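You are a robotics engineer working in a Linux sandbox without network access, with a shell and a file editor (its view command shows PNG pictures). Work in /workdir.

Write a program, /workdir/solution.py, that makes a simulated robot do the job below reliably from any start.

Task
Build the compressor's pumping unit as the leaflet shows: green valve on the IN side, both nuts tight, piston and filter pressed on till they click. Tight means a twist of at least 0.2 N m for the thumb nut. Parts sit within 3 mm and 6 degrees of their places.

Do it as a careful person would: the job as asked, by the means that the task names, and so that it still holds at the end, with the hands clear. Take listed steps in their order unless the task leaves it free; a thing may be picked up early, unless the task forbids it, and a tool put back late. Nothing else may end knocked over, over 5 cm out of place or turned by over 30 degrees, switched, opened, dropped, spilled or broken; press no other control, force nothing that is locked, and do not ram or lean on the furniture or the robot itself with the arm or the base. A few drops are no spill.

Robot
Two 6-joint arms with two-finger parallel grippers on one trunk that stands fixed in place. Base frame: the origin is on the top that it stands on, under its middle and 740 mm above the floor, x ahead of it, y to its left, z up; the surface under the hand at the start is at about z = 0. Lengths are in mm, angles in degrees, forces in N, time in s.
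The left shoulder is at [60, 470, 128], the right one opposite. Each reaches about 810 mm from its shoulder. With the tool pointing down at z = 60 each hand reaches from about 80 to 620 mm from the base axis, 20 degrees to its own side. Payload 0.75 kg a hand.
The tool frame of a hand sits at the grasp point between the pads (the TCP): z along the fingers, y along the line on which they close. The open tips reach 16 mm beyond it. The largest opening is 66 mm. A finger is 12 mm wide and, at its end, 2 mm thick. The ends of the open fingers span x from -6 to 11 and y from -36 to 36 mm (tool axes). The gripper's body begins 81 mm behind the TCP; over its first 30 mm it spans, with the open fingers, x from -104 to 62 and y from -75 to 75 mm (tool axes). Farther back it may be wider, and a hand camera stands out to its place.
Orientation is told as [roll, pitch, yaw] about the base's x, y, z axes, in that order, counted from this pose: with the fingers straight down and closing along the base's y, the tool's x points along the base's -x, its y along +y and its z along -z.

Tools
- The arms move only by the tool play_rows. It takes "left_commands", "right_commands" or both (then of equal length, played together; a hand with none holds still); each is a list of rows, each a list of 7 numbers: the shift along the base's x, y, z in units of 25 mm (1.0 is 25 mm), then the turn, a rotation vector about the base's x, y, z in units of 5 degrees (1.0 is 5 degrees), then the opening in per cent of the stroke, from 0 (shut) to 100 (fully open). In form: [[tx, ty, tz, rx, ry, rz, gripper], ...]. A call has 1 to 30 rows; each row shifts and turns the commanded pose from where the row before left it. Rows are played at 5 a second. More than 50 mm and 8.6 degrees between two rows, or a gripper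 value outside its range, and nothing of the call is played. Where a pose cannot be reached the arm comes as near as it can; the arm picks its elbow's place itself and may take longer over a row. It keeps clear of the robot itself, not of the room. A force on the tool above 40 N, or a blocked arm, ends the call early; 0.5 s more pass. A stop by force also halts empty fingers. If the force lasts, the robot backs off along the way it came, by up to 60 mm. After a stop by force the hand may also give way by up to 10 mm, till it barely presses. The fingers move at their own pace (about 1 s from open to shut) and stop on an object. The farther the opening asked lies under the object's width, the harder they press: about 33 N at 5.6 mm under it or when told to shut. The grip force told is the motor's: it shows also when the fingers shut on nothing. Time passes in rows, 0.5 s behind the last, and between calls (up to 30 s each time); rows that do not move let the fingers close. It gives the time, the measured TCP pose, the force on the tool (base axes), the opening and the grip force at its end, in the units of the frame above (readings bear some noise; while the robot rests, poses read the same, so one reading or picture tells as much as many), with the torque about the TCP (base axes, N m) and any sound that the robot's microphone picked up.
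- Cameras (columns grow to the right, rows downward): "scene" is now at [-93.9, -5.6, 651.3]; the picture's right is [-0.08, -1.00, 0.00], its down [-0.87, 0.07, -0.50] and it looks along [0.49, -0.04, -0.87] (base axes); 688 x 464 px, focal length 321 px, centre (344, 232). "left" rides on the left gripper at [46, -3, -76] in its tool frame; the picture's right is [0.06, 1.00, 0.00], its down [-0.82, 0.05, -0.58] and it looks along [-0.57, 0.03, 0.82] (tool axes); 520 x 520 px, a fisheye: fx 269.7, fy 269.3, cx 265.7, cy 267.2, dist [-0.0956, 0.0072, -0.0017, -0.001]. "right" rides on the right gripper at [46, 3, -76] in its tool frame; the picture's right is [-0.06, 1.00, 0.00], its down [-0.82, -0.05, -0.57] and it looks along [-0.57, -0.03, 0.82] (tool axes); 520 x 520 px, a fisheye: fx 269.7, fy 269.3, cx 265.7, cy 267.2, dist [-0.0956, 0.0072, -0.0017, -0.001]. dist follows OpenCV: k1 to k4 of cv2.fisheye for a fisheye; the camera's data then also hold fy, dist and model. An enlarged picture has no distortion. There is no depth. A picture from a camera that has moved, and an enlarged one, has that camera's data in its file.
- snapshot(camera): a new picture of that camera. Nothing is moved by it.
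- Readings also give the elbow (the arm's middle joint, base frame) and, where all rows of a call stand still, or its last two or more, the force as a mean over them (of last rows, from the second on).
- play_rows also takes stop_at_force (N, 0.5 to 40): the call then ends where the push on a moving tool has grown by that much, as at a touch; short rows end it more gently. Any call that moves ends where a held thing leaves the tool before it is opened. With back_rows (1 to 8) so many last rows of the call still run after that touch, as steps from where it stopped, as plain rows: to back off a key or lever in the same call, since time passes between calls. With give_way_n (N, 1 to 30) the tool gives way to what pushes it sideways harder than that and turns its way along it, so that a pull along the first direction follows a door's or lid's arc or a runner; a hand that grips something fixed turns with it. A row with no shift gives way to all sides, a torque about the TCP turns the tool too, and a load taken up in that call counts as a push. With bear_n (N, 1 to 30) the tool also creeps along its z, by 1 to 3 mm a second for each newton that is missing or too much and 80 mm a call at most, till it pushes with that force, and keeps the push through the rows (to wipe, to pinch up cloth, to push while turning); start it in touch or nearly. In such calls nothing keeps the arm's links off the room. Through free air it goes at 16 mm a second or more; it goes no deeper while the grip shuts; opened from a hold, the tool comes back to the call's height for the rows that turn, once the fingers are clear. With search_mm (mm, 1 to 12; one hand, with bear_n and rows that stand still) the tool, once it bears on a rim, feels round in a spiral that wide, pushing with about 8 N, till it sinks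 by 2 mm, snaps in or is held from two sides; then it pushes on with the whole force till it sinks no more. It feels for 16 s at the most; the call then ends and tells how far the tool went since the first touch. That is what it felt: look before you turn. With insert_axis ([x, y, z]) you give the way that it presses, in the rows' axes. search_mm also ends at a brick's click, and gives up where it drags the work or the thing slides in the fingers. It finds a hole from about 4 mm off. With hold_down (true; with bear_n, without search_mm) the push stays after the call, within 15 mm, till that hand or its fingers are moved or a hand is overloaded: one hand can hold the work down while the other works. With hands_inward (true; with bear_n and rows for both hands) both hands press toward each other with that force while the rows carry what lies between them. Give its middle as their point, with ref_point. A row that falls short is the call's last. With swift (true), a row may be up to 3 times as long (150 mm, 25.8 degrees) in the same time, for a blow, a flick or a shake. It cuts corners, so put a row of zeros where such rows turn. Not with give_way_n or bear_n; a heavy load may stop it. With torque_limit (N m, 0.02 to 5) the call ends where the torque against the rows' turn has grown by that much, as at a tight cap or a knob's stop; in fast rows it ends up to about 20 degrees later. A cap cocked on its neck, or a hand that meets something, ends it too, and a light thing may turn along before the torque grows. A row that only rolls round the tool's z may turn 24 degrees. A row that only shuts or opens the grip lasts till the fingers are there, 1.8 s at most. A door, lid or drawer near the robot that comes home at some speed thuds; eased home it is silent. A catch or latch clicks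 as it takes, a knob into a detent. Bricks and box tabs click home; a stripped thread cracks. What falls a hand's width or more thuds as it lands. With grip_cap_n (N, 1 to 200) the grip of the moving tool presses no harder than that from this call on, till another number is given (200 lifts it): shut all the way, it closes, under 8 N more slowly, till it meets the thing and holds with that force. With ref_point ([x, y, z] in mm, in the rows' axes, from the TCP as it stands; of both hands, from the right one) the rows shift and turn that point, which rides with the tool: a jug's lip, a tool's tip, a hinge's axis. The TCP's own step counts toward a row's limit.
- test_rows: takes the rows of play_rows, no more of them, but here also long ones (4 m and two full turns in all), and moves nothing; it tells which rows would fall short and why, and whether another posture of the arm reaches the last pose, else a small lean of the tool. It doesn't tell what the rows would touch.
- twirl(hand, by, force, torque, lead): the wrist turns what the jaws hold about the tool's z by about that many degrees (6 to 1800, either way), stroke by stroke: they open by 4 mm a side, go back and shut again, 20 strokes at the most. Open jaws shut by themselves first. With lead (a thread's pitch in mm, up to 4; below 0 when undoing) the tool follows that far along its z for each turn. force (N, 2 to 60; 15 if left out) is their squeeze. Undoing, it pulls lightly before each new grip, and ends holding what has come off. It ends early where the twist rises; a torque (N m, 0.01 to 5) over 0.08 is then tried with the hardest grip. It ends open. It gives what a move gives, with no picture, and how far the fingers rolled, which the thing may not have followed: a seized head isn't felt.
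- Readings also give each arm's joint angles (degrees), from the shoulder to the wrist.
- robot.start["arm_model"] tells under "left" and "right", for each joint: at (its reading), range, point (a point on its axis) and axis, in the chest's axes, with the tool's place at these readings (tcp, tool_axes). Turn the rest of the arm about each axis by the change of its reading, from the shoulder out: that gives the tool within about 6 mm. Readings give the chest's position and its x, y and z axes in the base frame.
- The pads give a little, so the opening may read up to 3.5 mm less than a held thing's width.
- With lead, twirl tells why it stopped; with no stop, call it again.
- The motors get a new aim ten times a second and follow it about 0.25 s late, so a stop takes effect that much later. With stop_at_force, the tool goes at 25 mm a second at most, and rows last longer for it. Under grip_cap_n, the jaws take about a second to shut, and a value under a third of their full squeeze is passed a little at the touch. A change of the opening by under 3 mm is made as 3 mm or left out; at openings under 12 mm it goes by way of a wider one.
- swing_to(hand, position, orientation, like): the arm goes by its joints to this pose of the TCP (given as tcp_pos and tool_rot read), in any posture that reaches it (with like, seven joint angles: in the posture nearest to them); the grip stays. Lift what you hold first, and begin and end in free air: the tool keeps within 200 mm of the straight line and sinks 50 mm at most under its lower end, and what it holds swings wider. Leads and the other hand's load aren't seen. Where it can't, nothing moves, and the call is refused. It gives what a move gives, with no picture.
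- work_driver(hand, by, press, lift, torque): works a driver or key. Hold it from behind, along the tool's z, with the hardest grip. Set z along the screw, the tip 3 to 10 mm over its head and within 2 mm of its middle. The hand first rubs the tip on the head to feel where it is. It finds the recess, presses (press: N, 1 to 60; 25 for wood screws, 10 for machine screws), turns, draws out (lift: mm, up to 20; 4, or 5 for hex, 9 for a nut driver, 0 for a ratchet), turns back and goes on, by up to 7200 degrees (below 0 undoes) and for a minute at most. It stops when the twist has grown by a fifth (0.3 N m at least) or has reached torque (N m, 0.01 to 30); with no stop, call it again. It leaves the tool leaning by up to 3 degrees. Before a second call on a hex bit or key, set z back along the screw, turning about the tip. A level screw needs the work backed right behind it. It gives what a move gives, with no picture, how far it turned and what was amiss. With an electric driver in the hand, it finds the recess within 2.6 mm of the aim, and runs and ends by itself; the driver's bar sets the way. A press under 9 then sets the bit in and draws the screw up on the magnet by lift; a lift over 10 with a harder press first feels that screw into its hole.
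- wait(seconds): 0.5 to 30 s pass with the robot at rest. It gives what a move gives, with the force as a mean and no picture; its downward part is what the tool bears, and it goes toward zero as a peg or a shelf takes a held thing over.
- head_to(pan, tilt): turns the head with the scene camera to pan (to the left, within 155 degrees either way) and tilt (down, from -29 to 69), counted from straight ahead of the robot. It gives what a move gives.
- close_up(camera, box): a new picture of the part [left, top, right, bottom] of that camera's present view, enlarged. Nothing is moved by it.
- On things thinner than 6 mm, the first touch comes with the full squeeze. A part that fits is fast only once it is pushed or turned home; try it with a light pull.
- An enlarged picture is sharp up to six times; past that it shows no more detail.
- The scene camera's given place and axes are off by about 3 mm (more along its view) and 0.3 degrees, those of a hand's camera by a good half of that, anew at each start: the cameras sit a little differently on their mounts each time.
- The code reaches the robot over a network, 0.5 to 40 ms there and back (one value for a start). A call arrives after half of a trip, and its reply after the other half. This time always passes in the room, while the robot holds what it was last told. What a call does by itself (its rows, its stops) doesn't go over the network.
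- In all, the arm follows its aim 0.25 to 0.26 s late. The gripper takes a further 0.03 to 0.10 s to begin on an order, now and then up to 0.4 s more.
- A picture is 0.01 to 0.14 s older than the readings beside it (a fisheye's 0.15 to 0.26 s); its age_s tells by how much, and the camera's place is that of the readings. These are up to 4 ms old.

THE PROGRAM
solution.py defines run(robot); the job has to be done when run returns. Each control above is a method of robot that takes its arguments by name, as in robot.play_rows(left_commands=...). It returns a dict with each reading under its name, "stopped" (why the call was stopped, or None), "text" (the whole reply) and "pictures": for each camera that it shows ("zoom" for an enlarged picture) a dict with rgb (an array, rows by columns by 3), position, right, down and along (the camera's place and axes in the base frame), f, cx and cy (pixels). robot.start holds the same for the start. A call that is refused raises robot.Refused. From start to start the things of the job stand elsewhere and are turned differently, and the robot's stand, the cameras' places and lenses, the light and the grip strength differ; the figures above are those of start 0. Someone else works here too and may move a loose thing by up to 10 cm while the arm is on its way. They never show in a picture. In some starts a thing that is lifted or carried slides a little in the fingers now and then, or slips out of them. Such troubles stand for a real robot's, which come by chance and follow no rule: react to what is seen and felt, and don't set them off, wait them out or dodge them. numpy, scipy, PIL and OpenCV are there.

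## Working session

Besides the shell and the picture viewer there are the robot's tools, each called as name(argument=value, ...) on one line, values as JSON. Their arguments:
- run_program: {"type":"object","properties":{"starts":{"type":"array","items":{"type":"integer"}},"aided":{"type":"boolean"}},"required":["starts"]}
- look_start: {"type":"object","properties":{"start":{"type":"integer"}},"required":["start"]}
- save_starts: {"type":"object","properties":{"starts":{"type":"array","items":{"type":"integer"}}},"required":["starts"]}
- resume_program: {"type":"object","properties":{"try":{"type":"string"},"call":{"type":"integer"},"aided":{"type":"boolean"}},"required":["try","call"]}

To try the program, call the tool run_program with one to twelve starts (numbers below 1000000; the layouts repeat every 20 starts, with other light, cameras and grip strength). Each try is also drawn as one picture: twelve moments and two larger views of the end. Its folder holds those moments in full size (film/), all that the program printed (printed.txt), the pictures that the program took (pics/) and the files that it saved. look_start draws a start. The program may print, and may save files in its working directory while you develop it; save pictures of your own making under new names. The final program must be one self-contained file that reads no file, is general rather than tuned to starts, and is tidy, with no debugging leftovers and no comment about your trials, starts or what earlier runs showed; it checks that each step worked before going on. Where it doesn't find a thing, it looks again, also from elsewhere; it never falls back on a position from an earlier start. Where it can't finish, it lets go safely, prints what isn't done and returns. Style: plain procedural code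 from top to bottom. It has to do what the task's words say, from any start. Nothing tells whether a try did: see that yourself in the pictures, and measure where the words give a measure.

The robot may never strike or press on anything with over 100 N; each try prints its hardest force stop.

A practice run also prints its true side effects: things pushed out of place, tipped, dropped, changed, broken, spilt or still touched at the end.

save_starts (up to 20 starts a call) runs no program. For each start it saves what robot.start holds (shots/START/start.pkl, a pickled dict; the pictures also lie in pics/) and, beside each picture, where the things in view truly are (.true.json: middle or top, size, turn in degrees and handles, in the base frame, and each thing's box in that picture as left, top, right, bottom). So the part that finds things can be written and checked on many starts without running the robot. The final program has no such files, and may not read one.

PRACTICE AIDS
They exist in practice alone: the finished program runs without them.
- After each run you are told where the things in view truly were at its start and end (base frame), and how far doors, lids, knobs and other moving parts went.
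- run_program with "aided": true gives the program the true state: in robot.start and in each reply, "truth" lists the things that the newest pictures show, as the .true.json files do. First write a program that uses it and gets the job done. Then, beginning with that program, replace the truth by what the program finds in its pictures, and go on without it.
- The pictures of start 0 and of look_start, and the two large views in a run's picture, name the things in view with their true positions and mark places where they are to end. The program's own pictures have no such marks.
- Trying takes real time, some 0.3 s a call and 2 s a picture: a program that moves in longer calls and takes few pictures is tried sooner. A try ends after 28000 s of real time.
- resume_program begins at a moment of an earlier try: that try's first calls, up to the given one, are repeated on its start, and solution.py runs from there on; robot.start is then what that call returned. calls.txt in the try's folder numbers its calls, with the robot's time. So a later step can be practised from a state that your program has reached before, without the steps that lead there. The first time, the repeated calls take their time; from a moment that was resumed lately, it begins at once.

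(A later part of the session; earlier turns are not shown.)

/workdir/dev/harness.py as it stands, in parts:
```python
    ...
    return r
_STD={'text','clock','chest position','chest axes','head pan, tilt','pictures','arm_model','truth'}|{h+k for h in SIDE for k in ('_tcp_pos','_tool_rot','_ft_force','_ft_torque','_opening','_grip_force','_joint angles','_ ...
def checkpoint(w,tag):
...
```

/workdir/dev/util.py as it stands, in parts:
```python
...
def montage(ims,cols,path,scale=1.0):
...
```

```bash
cd /workdir; sed -i "s/'_elbow')}/'_elbow','_mean force','_mean torque')}/" dev/harness.py; cd runs/018_start0; sed -e "s/'left_mean force': \[[^]]*\], 'right_mean force': \[[^]]*\]//" printed.txt | grep -v "play_rows {}" | head -80 | cut -c1-300; python3 -c "
import sys; sys.path.insert(0,'/workdir/dev')
from util import *
montage(sorted(glob.glob('fit*.jpg'))[16:30],5,'/tmp/m.png',0.5)"
```

```text
piston left -0.0 True
[0]  locate piston [ 0.5 -1.5  0.7] 0.94
  lower [ 0.9 -0.2 20.7] [ 0.8 -0.3  8. ] [-0.3  0.6  2.9] [ 0.1  0.3 -0.8] [ 0.1  0.2 -0.1]
  gripped 30.1 33.6 [-0.3  0.4 -1.5]
[1]  hold [ 0.6 -0.4  0. ] [-0.1  0.  -0. ] 0.96 30.1
[2]  hold [-0.   0.   0.1] [-0.1 -0.  -0. ] 0.94 30.1
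[3]  pump [ 0.3 -1.4  0.1] [ 0.   0.  -0.1] 0.88 284
  lower [-0.5 -0.7 33.8] [-1.7  1.3 12.6] [-0.8 -0.7 10.4] [-0.3  0.4  3.7] [-0.6  1.4  3.8] [0.6 0.7 2. ] [-0.4  0.4 -1.6] [0.3 0.  0.1]
     >> 60 play_rows {'stopped': "stopped in row 4 (left hand): the force on the tool changed by as much as was asked; the commanded pose now lies on the row's line, as far along as the tool got", 'stopped in row 4 (left hand)': "the force on the tool changed by as much as was asked; the commanded p
  foot at [-0.  -0.6 84.1] [-4.9, 7.4, -3.4]
  foot at [ 0.5  0.  73.6] [0.6, 0.7, 15.4]
     >> 62 play_rows {, 'heard': 'snap'}
  foot at [ 0.8  0.4 71.6] [-2.4, 6.0, 22.2]
  foot at [ 7.3  2.1 56.3] [-2.4, 2.0, 24.6]
== checkpoint 0 call 65 t 95.5
liner left 5.0 True
[4]  locate liner [-0.2 -0.8  0.3] 0.92
  lower [-0.1  0.6 26.1] [ 0.9 -0.2 10.9] [1.2 0.5 4.4] [-2.1  0.9 -3.2] [-2.   0.1 -3.2] [-1.5  0.1 -2.8] [0.2 0.3 0.1]
  gripped 36.9 32.9 [-1.   0.5 -2.6]
[5]  hold [ 0.1 -0.6  0.2] [-0.1 -0.1 -0. ] 0.93 36.9
[6]  hold [-0.1  0.1 -0.1] [-0.  -0.1  0. ] 0.95 36.9
[7]  pump [-0.5  0.1  0.2] [-0.   0.   0.1] 0.94 234
  lower [-3.1  0.5 29.4] [-2.8  0.4 16.7] [-0.1  0.1 10.3] [0.1 0.3 7.3] [ 0.9 -0.1  3.8] [ 0.3  1.  -0.9] [ 0.4  0.7 -1.6] [ 0.4 -0.  -0.1]
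  foot at [ 0.5 -0.2 78.9] [0.0, -0.9, 2.3]
     >> 95 play_rows {'stopped': "stopped in row 8 (left hand): the force on the tool changed by as much as was asked; the commanded pose now lies on the row's line, as far along as the tool got", 'stopped in row 8 (left hand)': "the force on the tool changed by as much as was asked; the commanded p
  foot at [-0.2 -0.3 61.8] [-4.0, 5.6, -3.2]
== checkpoint 1 call 97 t 134.1
finned cylinder left 5.0 True
[8]  locate finned cylinder [-0.3 -0.8 -0.1] 0.87
  lower [-0.6  1.4 24.4] [ 0.6 -0.8  8.9] [ 0.3 -1.   2.5] [-0.2 -0.6 -0.5] [-0.1 -0.  -0. ]
  gripped 51.8 33.2 [-0.4 -0.3 -1. ]
[9]  hold [-0.4 -0.6  0. ] [-0.1 -0.3  0.1] 0.91 51.8
[10]  hold [-0.  -0.2  0. ] [ 0.2 -0.  -0.2] 0.93 51.8
[11]  pump [-0.3 -0.7 -0.1] [-0.  0. -0.] 1.0 20
  lower [0.7 1.  0.7] [-0.   1.1  0.7] [-1.1  0.4  0.9] [ 0.  -0.2  0.2]
     >> 119 play_rows {'stopped': "stopped in row 4 (left hand): the force on the tool changed by as much as was asked; the commanded pose now lies on the row's line, as far along as the tool got", 'stopped in row 4 (left hand)': "the force on the tool changed by as much as was asked; the commanded 
  foot at [ -1.5  -0.8 154.4] [-6.4, 11.6, -11.3]
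== checkpoint 2 call 121 t 163.7
valve plate right 14.999999999999998 True
[12]  locate valve plate [ 0.7 -1.6  1.1] 0.98
  lower [-1.5 -0.2 16.7] [3.1 2.2 9.3] [ 0.3 -1.6 -2.1] [ 0.3 -1.6 -2.1] [-1.7 -1.2 -1.7] [-3.3  0.9 -0.8] [-0.4  0.2  0.1]
  gripped 51.8 33.1 [-1.1  1.5  0.2]
[13]  hold [ 0.2  1.5 -0.5] [ 0.6  0.4 -0. ] 0.89 51.8
     >> 139 play_rows {'right hand out of reach, approached as far as the arm can': 'row 8 (row 8: the arm is stretched; short by 16.0 mm and 0.0 degrees)'}
[14]  hold [-0.1  0.   0.2] [ 0.  -0.2 -0. ] 0.92 51.8
[15]  pump [-0.1 -0.   0.1] [-0. -0. -0.] 1.0 30
  lower [ 0.2 -1.5  5.3] [-0.5 -1.1  4.1] [-1.6 -0.4  4. ] [-1.6 -0.3  4.1] [-1.1 -0.1  4.5] [-0.1  1.1  3.6] [ 0.6 -0.1  0.1] [-0.1 -0.1  0. ]
     >> 152 play_rows {'stopped': "stopped in row 4 (right hand): the force on the tool changed by as much as was asked; the commanded pose now lies on the row's line, as far along as the tool got", 'stopped in row 4 (right hand)': "the force on the tool changed by as much as was asked; the commande
  foot at [  0.9   0.3 159.1] [-6.7, -11.3, -6.3]
== checkpoint 3 call 154 t 203.1
green valve right -14.999999999999998 True
[16]  locate green valve [-0.4 -2.   0.1] 1.0
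  lower [-0.7 -1.1 22.9] [-0.2  0.1  9.1] [1.  0.4 2.1] [ 1.1 -0.7 -0.4] [ 0.1 -0.2 -0.1]
  gripped 14.6 33.5 [ 0.9 -0.9 -0.9]
[17]  hold [-0.1 -0.4 -0.6] [-0.2 -0.  -0. ] 1.0 14.6
[18]  hold [-0.   0.2  0.1] [-0.  0. -0.] 0.98 14.6
[19]  pump [0.6 0.2 0.1] [0.  0.  0.2] 0.94 120
  lower [-1.3 -0.8 18.4] [-0.3 -0.6  8.1] [-0.1 -0.7  4.5] [ 0.2 -0.2  4.7] [ 0.9 -1.2  1.6] [-0.4 -1.3  1.6] [-1.8 -0.5  1.9] [-0.2  0.3 -1.1] [-0.1  0.1 -0.2]
     >> 181 play_rows {'stopped': "stopped in row 4 (right hand): the force on the tool changed by as much as was asked; the commanded pose now lies on the row's line, as far along as the tool got", 'stopped in row 4 (right hand)': "the force on the tool changed by as much as was asked; the commande
  foot at [-13.1   0.8 121.6] [-6.0, -9.5, -4.2]
== checkpoint 4 call 183 t 238.2
red valve right 10.0 True
[20]  locate red valve [ 0.2 -1.3  0. ] 0.95
  lower [-0.6  0.5 19.7] [0.2 0.9 8.9] [0.4 0.7 3.4] [-0.2 -0.3 -0.4] [-0. -0. -0.]
  gripped 14.6 32.7 [-0.1 -0.8 -1.2]
[21]  hold [0.6 0.2 0.1] [-0.  -0.1  0. ] 0.98 14.6
[22]  hold [ 0.1  0.1 -0. ] [ 0.   0.1 -0. ] 0.98 14.6
[23]  pump [-0.6  0.2 -0.2] [-0. -0. -0.] 0.94 135
  lower [-1.3  0.3 21.2] [-0.6 -1.3  8.7] [-0.4 -0.5  4. ] [0.2 0.  3.4] [ 0.1 -0.1  3.3] [-0.2 -0.5  1.7] [-0.6 -1.7  1.7] [ 0.9 -1.4  1.1] [0.2 1.4 1.1] [ 0.5 -0.3  0. ]
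     >> 211 play_rows {'stopped': "stopped in row 6 (right hand): the force on the tool changed by as much as was asked; the commanded pose now lies on the row's line, as far along as the tool got", 'stopped in row 6 (right hand)': "the force on the tool changed by as much as was asked; the commande
  foot at [ 11.9   0.  116.1] [-5.4, -8.3, -4.2]
== checkpoint 5 call 213 t 275.3
head right 14.999999999999998 True
[24]  locate head [ 0.2 -2.1  0.1] 0.99
  lower [ 1.2 -0.7 19.9] [ 0.5 -0.2  7.9] [ 0.1 -0.5  2.2] [-0.2  0.1 -0. ] [ 0.1 -0.  -0.2]
  gripped 51.8 33.6 [-0.3 -0.1 -0.6]
[25]  hold [-0.3  0.3  0.1] [-0.1 -0.2 -0.1] 0.93 51.8
[26]  hold [ 0.1  0.  -0. ] [ 0.   0.1 -0.2] 0.87 51.8
[27]  pump [-0.1 -0.   0. ] [-0. -0.  0.] 1.0 25
  lower [ 0.7 -0.8  0.5] [ 0.5 -0.8  0.7] [ 0.2 -0.3  0.2]
```

View /tmp/m.png

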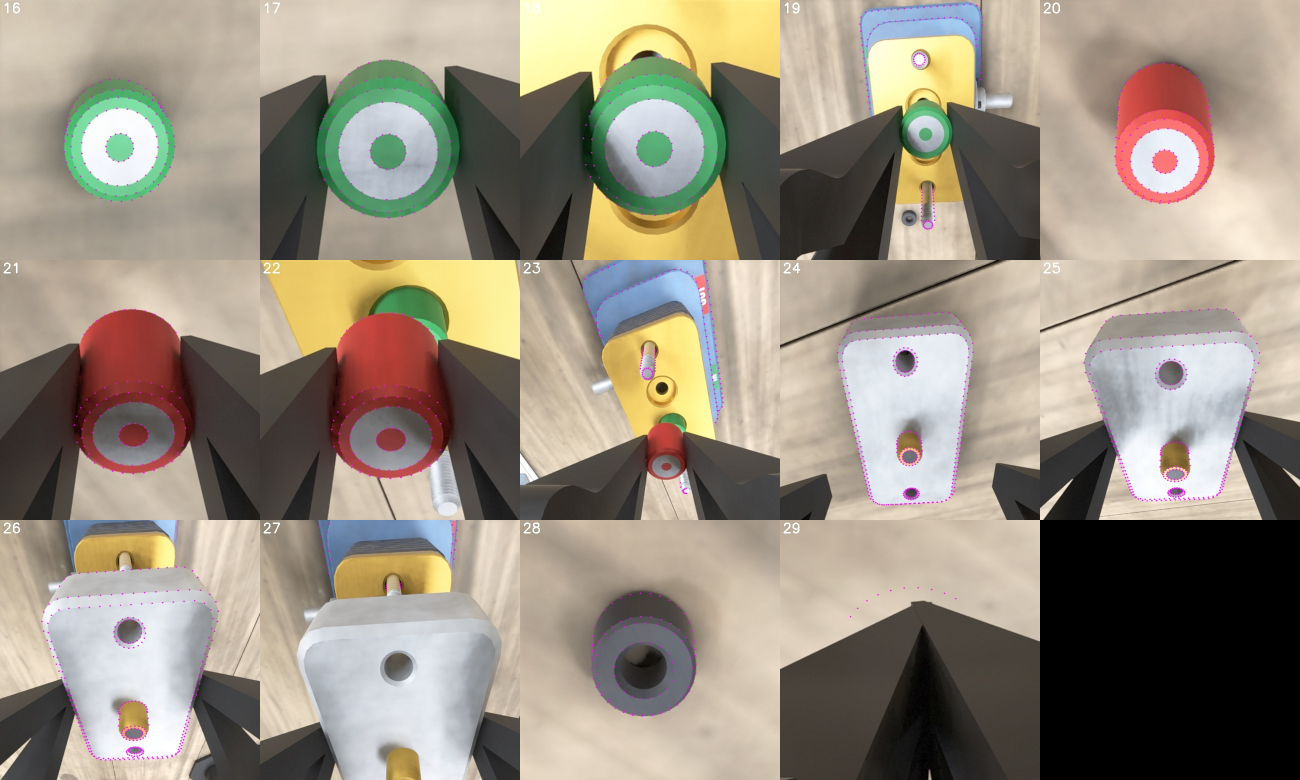

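```bash
cd /workdir; ls dev dev/src; wc -l dev/src/*.py dev/*.py
```

```text
dev:
base0.py
build.sh
bundle.py
exp1.py
exp2.py
exp3.py
exp4.py
exp5.py
exp6.py
exp7.py
exp8.py
fitkin.py
fitkin2.py
gen.py
harness.py
layouts.pkl
lib.py
meas.py
sol_exp3.py
src
t1.py
tex.py
tplan.py
truthw.py
util.py

dev/src:
10_geometry.py
20_arm.py
30_cameras.py
40_shapes.py
50_edges.py
55_calibrate.py
60_planning.py
70_handling.py
   92 dev/src/10_geometry.py
   90 dev/src/20_arm.py
  228 dev/src/30_cameras.py
  122 dev/src/40_shapes.py
   87 dev/src/50_edges.py
   53 dev/src/55_calibrate.py
  193 dev/src/60_planning.py
  157 dev/src/70_handling.py
   27 dev/base0.py
   15 dev/bundle.py
   33 dev/exp1.py
   30 dev/exp2.py
   48 dev/exp3.py
   29 dev/exp4.py
   17 dev/exp5.py
   25 dev/exp6.py
    9 dev/exp7.py
   14 dev/exp8.py
   26 dev/fitkin.py
   28 dev/fitkin2.py
   24 dev/gen.py
   31 dev/harness.py
    9 dev/lib.py
   28 dev/meas.py
  419 dev/sol_exp3.py
   10 dev/t1.py
   61 dev/tex.py
   20 dev/tplan.py
   14 dev/truthw.py
   48 dev/util.py
 1987 total
```

```bash
cd /workdir/dev; cat src/10_*.py src/20_*.py
```

```text
from functools import cache
from types import SimpleNamespace

import cv2
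import numpy as np
from scipy.ndimage import gaussian_filter1d
from scipy.optimize import least_squares
from scipy.spatial import ConvexHull
from scipy.spatial.transform import Rotation

# ---------------------------------------------------------------- poses and kinematics
# Lengths are in mm, angles in degrees; a pose is a 4 x 4 matrix.

SIDE = {"left": 1.0, "right": -1.0}
DOWN = np.diag([-1.0, 1.0, -1.0])
UP = np.array([0.0, 0.0, 1.0])
ELBOW_OFFSET, LINK, WRIST_TO_TCP = 59.55, 300.0, 199.7
inv = np.linalg.inv
norm = np.linalg.norm


def rot(vector):
    return cv2.Rodrigues(np.radians(np.asarray(vector, float)))[0]


def rotvec(matrix):
    return np.degrees(Rotation.from_matrix(matrix).as_rotvec())


def pose(position=(0, 0, 0), matrix=np.eye(3)):
    T = np.eye(4)
    T[:3, :3], T[:3, 3] = matrix, position
    return T


def screw(six):
    """The pose of a shift and a rotation vector."""
    return pose(six[:3], rot(six[3:]))


def shifted(T, by):
    return pose(T[:3, 3] + by, T[:3, :3])


def apply(T, points):
    return np.asarray(points, float) @ T[:3, :3].T + T[:3, 3]


def unit(v):
    return v / (norm(v, axis=-1, keepdims=True) + 1e-12)


def angle_between(a, b):
    return np.degrees(np.arctan2(norm(np.cross(a, b)), np.dot(a, b)))


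def shoulder(hand):
    return np.array([60.0, 470.0 * SIDE[hand], 128.0])


def forward(hand, q):
    """The tool's pose at six joint angles."""
    s = SIDE[hand]
    R = rot([0, 0, -s * q[0]]) @ rot([0, q[1], 0])
    p = shoulder(hand) + R @ [ELBOW_OFFSET, 0, LINK]
    R = R @ rot([0, q[2], 0])
    p = p + R @ [0, 0, LINK]
    R = R @ rot([0, 0, -s * q[3]]) @ rot([0, q[4], 0]) @ rot([0, 0, -s * q[5]])
    return pose(p + R @ [0, 0, WRIST_TO_TCP], R)


def inverse(hand, T):
    """The elbow-up joint angles for a tool pose; out of reach, those of the stretched arm."""
    s = SIDE[hand]
    wrist = T[:3, 3] - WRIST_TO_TCP * T[:3, 2] - shoulder(hand)
    upper, d = np.hypot(ELBOW_OFFSET, LINK), norm(wrist)
    azimuth = np.degrees(np.arctan2(wrist[1], wrist[0]))
    slope = np.degrees(np.arctan2(np.hypot(*wrist[:2]), wrist[2]))
    a = np.degrees(np.arccos(min(1, (upper ** 2 + d * d - LINK ** 2) / (2 * upper * d))))
    b = np.degrees(np.arccos(min(1, (LINK ** 2 + d * d - upper ** 2) / (2 * LINK * d))))
    q2 = slope - a - np.degrees(np.arctan2(ELBOW_OFFSET, LINK))
    M = (rot([0, 0, azimuth]) @ rot([0, slope + b, 0])).T @ T[:3, :3]
    q4, q5, q6 = np.degrees([np.arctan2(M[1, 2], M[0, 2]), np.arccos(np.clip(M[2, 2], -1, 1)),
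                             np.arctan2(M[2, 1], -M[2, 0])])
    return np.array([-s * azimuth, q2, slope + b - q2, -s * q4, q5, -s * q6])


def tool_pose(position, yaw, lean=0.0):
    """Fingers down, turned by yaw, their tips leaning away from the camera's side by lean."""
    return pose(position, rot([0, 0, yaw]) @ rot([0, -lean, 0]) @ DOWN)


# ---------------------------------------------------------------- arms
# The readings come from the motors. w.error[hand] holds what makes them true: six joint
# offsets, the pose of the arm's foot, and the pose of the camera on its mount.

STROKE = 66.0


def call(w, name, **arguments):
    """Calls the robot and keeps the newest readings."""
    reply = getattr(w.robot, name)(**arguments)
    if "left_tcp_pos" in reply:
        w.now = reply
    return reply


def read_pose(w, hand):
    turn = Rotation.from_euler("xyz", w.now[hand + "_tool_rot"], degrees=True).as_matrix()
    return pose(w.now[hand + "_tcp_pos"], turn @ DOWN)


def read_joints(w, hand):
    return np.delete(np.array(w.now[hand + "_joint angles"], float), 2)


def correction(hand, q, error):
    """What carries a pose that was read at the joint angles q into the true one."""
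    return screw(error[6:12]) @ forward(hand, q + error[:6]) @ inv(forward(hand, q))


def true_pose(w, hand):
    return correction(hand, read_joints(w, hand), w.error[hand]) @ read_pose(w, hand)


def joints_for(w, hand, T):
    """The joint readings at which the tool truly has the pose T."""
    return inverse(hand, inv(screw(w.error[hand][6:12])) @ T) - w.error[hand][:6]


def wrist_of(hand, T):
    return T[:3, 3] - WRIST_TO_TCP * T[:3, 2] - shoulder(hand)


def route(hand, start, goal, step=30.0):
    """Poses from start to goal, the wrist on an arc round the shoulder, each within a row's limit of the last."""
    qa, qb = inverse(hand, start), inverse(hand, goal)
    polar = np.array([[np.hypot(x, y), np.arctan2(y, x), T[2, 3]]
                      for T in (start, goal) for x, y, _ in [wrist_of(hand, T)]])

    def at(t):
        r, azimuth, z = polar[0] + t * (polar[1] - polar[0])
        R = forward(hand, qa + t * (qb - qa))[:3, :3]
        x, y, _ = shoulder(hand) + [r * np.cos(azimuth), r * np.sin(azimuth), 0] + WRIST_TO_TCP * R[:, 2]
        return pose([x, y, z], R)

    probe = [at(t) for t in np.linspace(0, 1, 9)]
    rate = max(max(norm(B[:3, 3] - A[:3, 3]) / step, norm(rotvec(B[:3, :3] @ A[:3, :3].T)) / 7.5)
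               for A, B in zip(probe, probe[1:]))
    rows = max(1, int(np.ceil(8 * rate - 0.01)))
    return [at(k / rows) for k in range(1, rows)] + [goal]


def rows_of(w, hand, path):
    """The rows that step from each pose of a path to the next."""
    return [[*map(float, np.r_[(B[:3, 3] - A[:3, 3]) / 25, rotvec(B[:3, :3] @ A[:3, :3].T) / 5]),
             100.0 * w.opening[hand] / STROKE] for A, B in zip(path, path[1:])]


def play(w, hand, path, rest=0, **options):
    """Plays a path, then rows that stand still. Returns the reply."""
    rows = rows_of(w, hand, path + path[-1:] * rest)
    for first in range(0, len(rows), 30):
        reply = call(w, "play_rows", **{hand + "_commands": rows[first:first + 30]}, **options)
        if reply["stopped"]:
            break
    return reply


def move(w, hand, *goals, step=30.0, rest=0, **options):
    """Moves the tool through true poses."""
    path = [read_pose(w, hand)]
    for goal in goals:
        path += route(hand, path[-1], forward(hand, joints_for(w, hand, goal)), step)
    return play(w, hand, path, rest, **options)


def set_opening(w, hand, width, **options):
    w.opening[hand] = float(np.clip(width, 0, STROKE))
    return play(w, hand, [np.eye(4)], rest=1, **options)
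```

```bash
cd /workdir/dev; cat src/30_*.py src/40_*.py
```

```text
# ---------------------------------------------------------------- cameras

MAP_CORNER, MAP_SIZE = np.array([-130, -620]), (740, 1240)


def view_of(w, camera, picture):
    """A picture with its camera's true pose."""
    u, _, v = np.linalg.svd(np.column_stack([picture[k] for k in ("right", "down", "along")]))
    given = pose(picture["position"], u @ v)
    view = SimpleNamespace(rgb=picture["rgb"], given=given, pose=given, dist=picture.get("dist"),
                           focal=np.array([picture["f"], picture.get("fy", picture["f"])]),
                           centre=np.array([picture["cx"], picture["cy"]]) - 0.5, hand=None)
    if camera in SIDE:
        view.hand, view.joints, view.opening = camera, read_joints(w, camera), w.now[camera + "_opening"]
        w.camera_on_tool.setdefault(camera, inv(read_pose(w, camera)) @ given)
        view.read_tool = given @ inv(w.camera_on_tool[camera])
        set_true_pose(w, view)
    else:
        view.pose = nudged(given, w.error["scene"])
    return view


def set_true_pose(w, view):
    error = w.error[view.hand]
    fix = correction(view.hand, view.joints, error)
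    view.pose, view.tool = fix @ view.given @ screw(error[12:]), fix @ view.read_tool


def project(view, points):
    p = (np.asarray(points, float) - view.pose[:3, 3]) @ view.pose[:3, :3]
    if view.dist is None:
        return view.centre + view.focal * p[..., :2] / np.maximum(p[..., 2:], 1e-3)
    r = norm(p[..., :2], axis=-1, keepdims=True) + 1e-9
    theta = np.arctan2(r, p[..., 2:])
    bent = theta * np.polyval([*view.dist[::-1], 1], np.minimum(theta, 1.3) ** 2)
    return view.centre + view.focal * p[..., :2] * bent / r


def in_picture(view, pixels, margin=2):
    height, width = view.rgb.shape[:2]
    inside = np.all((pixels >= margin) & (pixels <= np.array([width, height]) - 1 - margin), axis=-1)
    if view.dist is not None:
        inside &= norm(pixels - view.centre, axis=-1) < 252 - margin
    return inside


def snapshot(w, camera):
    w.wide[camera] = view_of(w, camera, call(w, "snapshot", camera=camera)["pictures"][camera])
    return w.wide[camera]


def wide_view(w, camera):
    """The camera's whole view as it stands now, without a new picture."""
    view = SimpleNamespace(**vars(w.wide[camera]))
    if camera in SIDE:
        view.pose = true_pose(w, camera) @ w.camera_on_tool[camera] @ screw(w.error[camera][12:])
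    return view


def close_up(w, camera, points, margin=0.0):
    """An enlarged picture that takes in these points and a margin of pixels round them."""
    view = wide_view(w, camera)
    pixels, size = project(view, points), np.array(view.rgb.shape[1::-1])
    if camera in SIDE:
        offset = pixels - view.centre
        pixels = view.centre + unit(offset) * np.minimum(norm(offset, axis=1, keepdims=True), 200)
    low = np.clip(pixels.min(0) - margin, 0, size - 20)
    high = np.clip(pixels.max(0) + margin, low + 20, size)
    reply = call(w, "close_up", camera=camera, box=[int(v) for v in (*low, *high)])
    return view_of(w, camera, reply["pictures"]["zoom"])


def flatten(views):
    """Lays pictures from one place onto the bench, a pixel for each mm; rows run along x."""
    x, y = np.meshgrid(*(MAP_CORNER[k] + np.arange(MAP_SIZE[k]) for k in (0, 1)), indexing="ij")
    grid = np.dstack([x, y, 0 * x])
    rgb, seen = np.zeros((*MAP_SIZE, 3), np.uint8), np.zeros(MAP_SIZE, bool)
    for view in views:
        pixels = project(view, grid).astype(np.float32)
        inside = in_picture(view, pixels)
        rgb[inside] = cv2.remap(view.rgb, pixels, None, cv2.INTER_LINEAR)[inside]
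        seen |= inside
    eye = views[0].pose[:3, 3]
    if views[0].hand:
        seen &= np.hypot(x - eye[0], y - eye[1]) < 1.3 * eye[2]
    return SimpleNamespace(rgb=rgb, seen=seen, eye=eye)


def bench_tiles(w):
    """The head camera's whole view and enlarged tiles that cover the bench."""
    view = snapshot(w, "scene")
    outline = project(view, [[x, y, 0] for x in (-70, 570) for y in (-520, 520)])
    size = np.array(view.rgb.shape[1::-1])
    low, high = np.maximum(outline.min(0), 0), np.minimum(outline.max(0), size)
    tile = (high - low) / [3, 2]
    tiles = [view]
    for cell in np.ndindex(3, 2):
        box = [*np.maximum(low + tile * cell - 3, 0), *np.minimum(low + tile * cell + tile + 3, size)]
        reply = call(w, "close_up", camera="scene", box=[int(v) for v in box])
        tiles.append(view_of(w, "scene", reply["pictures"]["zoom"]))
    return tiles


# ---------------------------------------------------------------- calibration on the wood's grain

ERROR_SPREAD = np.array([2, 0.7, 0.7, 3, 2, 3] + [4, 4, 4, 0.4, 0.4, 0.5] + [1.5, 1.5, 3, 0.2, 0.2, 0.2])


def blur(image, sigma):
    return cv2.GaussianBlur(image, (0, 0), sigma)


def tones(rgb):
    """Log brightness, redness against blue, and greenness against both."""
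    r, g, b = np.moveaxis(np.log(rgb.astype(np.float32) + 4), -1, 0)
    return np.dstack([(r + g + b) / 3, r - b, g - (r + b) / 2])


def wood_tone(tone, seen):
    light = seen & (tone[..., 0] > np.median(tone[seen, 0]) - 0.5)
    return np.median(tone[light], axis=0)


def grain(flat):
    """The fine pattern of the bare wood in a flattened picture, and where that wood is."""
    tone = tones(flat.rgb)
    off = blur(tone, 1.5) - wood_tone(tone, flat.seen)
    wood = flat.seen & (off[..., 0] > -0.8) & (abs(off[..., 1]) < 0.2) & (abs(off[..., 2]) < 0.08)
    wood = cv2.erode(wood.astype(np.uint8), np.ones((7, 7))).astype(np.float32)
    fine, coarse = (blur(tone[..., 0] * wood, s) / (blur(wood, s) + 1e-3) for s in (1.5, 6))
    return np.clip(fine - coarse, -0.08, 0.08) * wood, wood


def grain_matches(w, view, reach):
    """Pairs of bench points: where a patch seems to lie in the view, and where it lies on the map."""
    (pattern, wood), (known, known_wood) = grain(flatten([view])), w.grain
    half, pairs = 28, []
    for i in range(half + reach, MAP_SIZE[0] - half - reach, 20):
        for j in range(half + reach, MAP_SIZE[1] - half - reach, 20):
            patch = np.s_[i - half:i + half + 1, j - half:j + half + 1]
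            if wood[patch].mean() < 0.6 or known_wood[patch].mean() < 0.6:
                continue
            area = known[i - half - reach:i + half + reach + 1, j - half - reach:j + half + reach + 1]
            score = cv2.matchTemplate(area, pattern[patch], cv2.TM_CCOEFF_NORMED)
            a, b = np.unravel_index(score.argmax(), score.shape)
            if score[a, b] > 0.4 and 0 < min(a, b) and max(a, b) < 2 * reach:
                shift = [a + peak_offset(*score[a - 1:a + 2, b]), b + peak_offset(*score[a, b - 1:b + 2])]
                pairs.append([[i, j], np.add([i, j], shift) - reach])
    return np.array(pairs, float).reshape(-1, 2, 2) + MAP_CORNER


def peak_offset(before, at, after):
    return 0.5 * (before - after) / np.minimum(before - 2 * at + after, -1e-9)


def bench_points(eye, points, nudge):
    """Where the rays from an eye to points on the bench land after a nudge of its pose."""
    rays, origin = (points - eye) @ rot(nudge[3:]).T, eye + nudge[:3]
    return (origin - rays * origin[2] / rays[:, 2:])[:, :2]


def nudged(T, nudge):
    return pose(T[:3, 3] + nudge[:3], rot(nudge[3:]) @ T[:3, :3])


def locate_camera(w, view, reaches):
    """A sighting: a hand camera's pose by the grain, and how it hangs on the head camera's. Or None."""
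    moved = SimpleNamespace(**vars(view))
    for reach in reaches:
        pairs = grain_matches(w, moved, reach)
        if len(pairs) < 15:
            return None
        eye, points = moved.pose[:3, 3], np.column_stack([pairs[:, 0], np.zeros(len(pairs))])

        def misses(nudge):
            return ((bench_points(eye, points, nudge) - pairs[:, 1]) * [1, 0.5]).ravel()

        fit = least_squares(misses, np.zeros(6), loss="soft_l1")
        fit = least_squares(misses, fit.x, loss="cauchy", f_scale=1.0 if reach > 10 else 0.3)
        moved.pose = nudged(moved.pose, fit.x)
    if np.median(abs(fit.fun)) > 0.4:
        return None
    own, head = (np.column_stack([(bench_points(e, points, 0.01 * k) - points[:, :2]).ravel() for k in np.eye(6)])
                 for e in (eye, w.wide["scene"].pose[:3, 3]))
    return SimpleNamespace(view=view, found=moved.pose, by_head=np.linalg.lstsq(own, head)[0])


def error_misses(w, hand, error, head_nudge=np.zeros(6), newest=1.0):
    """How badly a set of errors explains an arm's sightings, in standard deviations."""
    out = [error / ERROR_SPREAD]
    for sighting in w.sightings[hand]:
        T = correction(hand, sighting.view.joints, error) @ sighting.view.given @ screw(error[12:])
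        miss = np.r_[T[:3, 3] - sighting.found[:3, 3], rotvec(T[:3, :3] @ sighting.found[:3, :3].T)]
        weight = newest if sighting is w.sightings[hand][-1] else 1.0
        out.append(weight * (miss - sighting.by_head @ head_nudge) / np.repeat([0.35, 0.08], 3))
    if hand in w.mount:
        out.append((error[12:15] - w.mount[hand]) / 0.02)
    return np.concatenate(out)


def sight(w, hand):
    """Takes a wide picture, improves the arm's calibration by it, and returns it."""
    view = snapshot(w, hand)
    sighting = locate_camera(w, view, (36, 6, 3) if len(w.sightings[hand]) < 4 else (8, 3))
    if sighting:
        w.sightings[hand].append(sighting)
        w.error[hand] = least_squares(lambda error: error_misses(w, hand, error, newest=2.0), w.error[hand],
                                      loss="soft_l1", f_scale=3, max_nfev=8).x
        set_true_pose(w, view)
    return view


def fit_head_camera(w, tiles):
    """Fits the head camera's own error together with both arms', and redraws the map."""
    def misses(x):
        return np.r_[error_misses(w, "left", x[:18], x[36:]), error_misses(w, "right", x[18:36], x[36:]),
                     x[36:] / np.repeat([3.0, 0.3], 3)]

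    x = least_squares(misses, np.r_[w.error["left"], w.error["right"], np.zeros(6)], loss="soft_l1",
                      f_scale=3, max_nfev=10).x
    w.error.update(left=x[:18], right=x[18:36], scene=x[36:])
    for sighting in w.sightings["left"] + w.sightings["right"]:
        sighting.found = nudged(sighting.found, sighting.by_head @ x[36:])
    for tile in tiles:
        tile.pose = nudged(tile.given, x[36:])
    w.grain = grain(flatten(tiles))


# ---------------------------------------------------------------- shapes
# A part's frame stands at the middle of its foot, z up, x along its length. A shape has convex
# lumps (as corners and as planes), rims (edges that show in pictures) and round walls.

STUD_X, STUD_TOP, DECK, ROD_TOP, POCKET_X = 34.0, 162.0, 66.0, 86.6, 11.5
BLOCK = (35.0, 17.0)


def contour(radius, z, x=0.0, straight=(0.0, 0.0), corners=48):
    """A closed polygon: a circle, or a rectangle with round corners."""
    a = (np.arange(corners + 1) + 0.5) * 2 * np.pi / corners
    ring = np.column_stack([np.cos(a), np.sin(a)])
    return np.column_stack([radius * ring + np.sign(ring) * straight + [x, 0], np.full(len(a), z)])


def trace(polygon, count=None):
    """Evenly spaced points along a polygon, each followed by its direction."""
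    along = np.r_[0, np.cumsum(norm(np.diff(polygon, axis=0), axis=1))]
    count = count or int(np.clip(along[-1] / 1.5, 16, 90))
    marks = (np.arange(count) + 0.5) / count * along[-1]
    before, at, after = (np.column_stack([np.interp(marks + d, along, c) for c in np.transpose(polygon)])
                         for d in (-0.3, 0, 0.3))
    return np.hstack([at, unit(after - before)])


def rim(radius, z, x=0.0, straight=(0.0, 0.0)):
    return trace(contour(radius, z, x, straight))


def pair(radius, z, x=STUD_X):
    return np.vstack([rim(radius, z, -x), rim(radius, z, x)])


def prism(radius, low, high, x=0.0, straight=(0.0, 0.0)):
    return np.vstack([contour(radius, z, x, straight, 20) for z in (low, high)])


def box(xs, ys, zs):
    return np.array([[x, y, z] for z in zs for x in xs for y in ys], float)


def hull(corners):
    """The planes of a convex lump, as rows of outward normal and offset."""
    return np.unique(ConvexHull(corners).equations.round(5), axis=0)


def shape(height, width, grip, lumps, rims, walls=(), length=None):
    """grip is the height at which the fingers take the part."""
    return SimpleNamespace(height=height, width=width, length=length or width, round=length is None, grip=grip,
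                           lumps=lumps, solids=[hull(lump) for lump in lumps], rims=np.vstack(rims), walls=walls)


def cylinder(radius, height, grip, rims):
    return shape(height, 2 * radius, grip, [prism(radius, 0, height)], rims + [rim(radius, 0.8)],
                 [(radius, 1, height - 1.5, 0)])


def block(height, grip, rims, lumps=(), walls=()):
    return shape(height, 52.0, grip, [prism(9, 0, height, straight=BLOCK), *lumps],
                 rims + [rim(9, 0.6, straight=BLOCK)], walls, length=88.0)


VALVE = cylinder(8, 20, 14, [rim(2, 20), rim(5.5, 20), rim(7, 20), rim(8, 19)])
SHAPES = {
    "crankcase": shape(DECK, 100.0, 0,
                       [prism(9, 0, 7, straight=(64, 41)), prism(16, 0, DECK, straight=(42, 20)),
                        prism(5, 50, ROD_TOP), prism(3, 50, STUD_TOP, -STUD_X), prism(3, 50, STUD_TOP, STUD_X),
                        box((-15, 15), (30, 70), (18, 50))],
                       [rim(15.7, DECK, straight=(42, 20)), rim(19.4, DECK), rim(3.2, ROD_TOP), pair(2.0, STUD_TOP),
                        rim(9, 6.6, straight=(64, 41))],
                       [(5, DECK, ROD_TOP - 3, 0), (3, DECK, STUD_TOP - 2, -STUD_X), (3, DECK, STUD_TOP - 2, STUD_X)],
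                       length=146.0),
    "piston": cylinder(15.65, 28, 16, [rim(14.1, 28)] + [rim(15.65, z) for z in (26.5, 23.3, 21.85, 19.3, 17.85)]),
    "liner": cylinder(19, 50, 36, [rim(16, 48.8), rim(17.1, 50), rim(18, 50), rim(19, 49)]),
    "finned cylinder": block(46, 30, [rim(8.5, 46, straight=BLOCK), rim(20.8, 46), rim(19.5, 44.7), pair(5.1, 46),
                                      pair(3.6, 44.5)]),
    "valve plate": block(10, 5, [rim(8.4, 10, straight=BLOCK), pair(9.2, 10, POCKET_X), pair(4.6, 10)]),
    "green valve": VALVE,
    "red valve": VALVE,
    "head": block(24, 12, [rim(7, 24, straight=BLOCK), rim(9, 22, straight=BLOCK), pair(4.7, 24), pair(3.6, 23),
                           rim(3.4, 36), rim(4.8, 36), rim(6, 24.1)], [prism(6, 20, 36)], [(6, 24, 34, 0)]),
    "spacer": cylinder(8, 8, 4, [rim(4.55, 8), rim(7.4, 8), rim(8, 7.4)]),
    "nut": cylinder(13, 13, 6, [rim(3.3, 12), rim(4.4, 13), rim(12.4, 13), rim(13, 12.4)]),
    "filter": shape(44, 30.0, 26, [prism(15, 0, 41), prism(13, 36, 44)],
                    [rim(7.7, 0), rim(15, 0.8), rim(15, 14), rim(15.5, 36), rim(13.1, 44)],
                    [(15, 1, 14, 0), (14.8, 14, 36, 0), (15.5, 36, 41, 0)]),
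}

# A finger's cross-sections in the tool's frame: z, x from and to, and y from and to beyond the opening.
FINGER = [(16.0, -1.8, 8.1, 0.0, 2.15), (-38.0, -21.2, 21.1, 5.4, 19.4), (-54.0, -26.0, 30.0, 6.0, 27.0),
          (-81.0, -26.0, 31.0, 4.0, 27.0)]
PALM = [box((-28, 34), (-75, 75), (-80, -112)), box((-108, -28), (-24, 24), (-95, -140)),
        box((34, 63), (-14, 14), (-72, -100)), box((-36, 36), (-36, 36), (-112, -240))]


def finger_corners(section, opening, side):
    z, *span = section
    return box(span[:2], side * (opening / 2 + np.array(span[2:])), [z])


def finger_lumps(opening):
    return [np.vstack([finger_corners(a, opening, side), finger_corners(b, opening, side)])
            for side in (-1, 1) for a, b in zip(FINGER, FINGER[1:])]


def placed_solids(solids, T):
    return [planes @ inv(T) for planes in solids]


def hidden(points, eye, solids, grow):
    """Which points the solids, grown by so much, hide from the eye."""
    out = np.zeros(len(points), bool)
    for planes in solids:
        here = points @ planes[:, :3].T + planes[:, 3] - grow
        there = planes[:, :3] @ eye + planes[:, 3] - grow
        t = here / (here - there + 1e-12)
        enter = np.where(here > 0, np.where(there > 0, 2.0, t), 0.0).max(1)
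        leave = np.where((here <= 0) & (there > 0), t, 1.0).min(1)
        out |= (leave - enter) * norm(eye - points, axis=1) > (3.0 if grow < 0 else 0.0)
    return out
```

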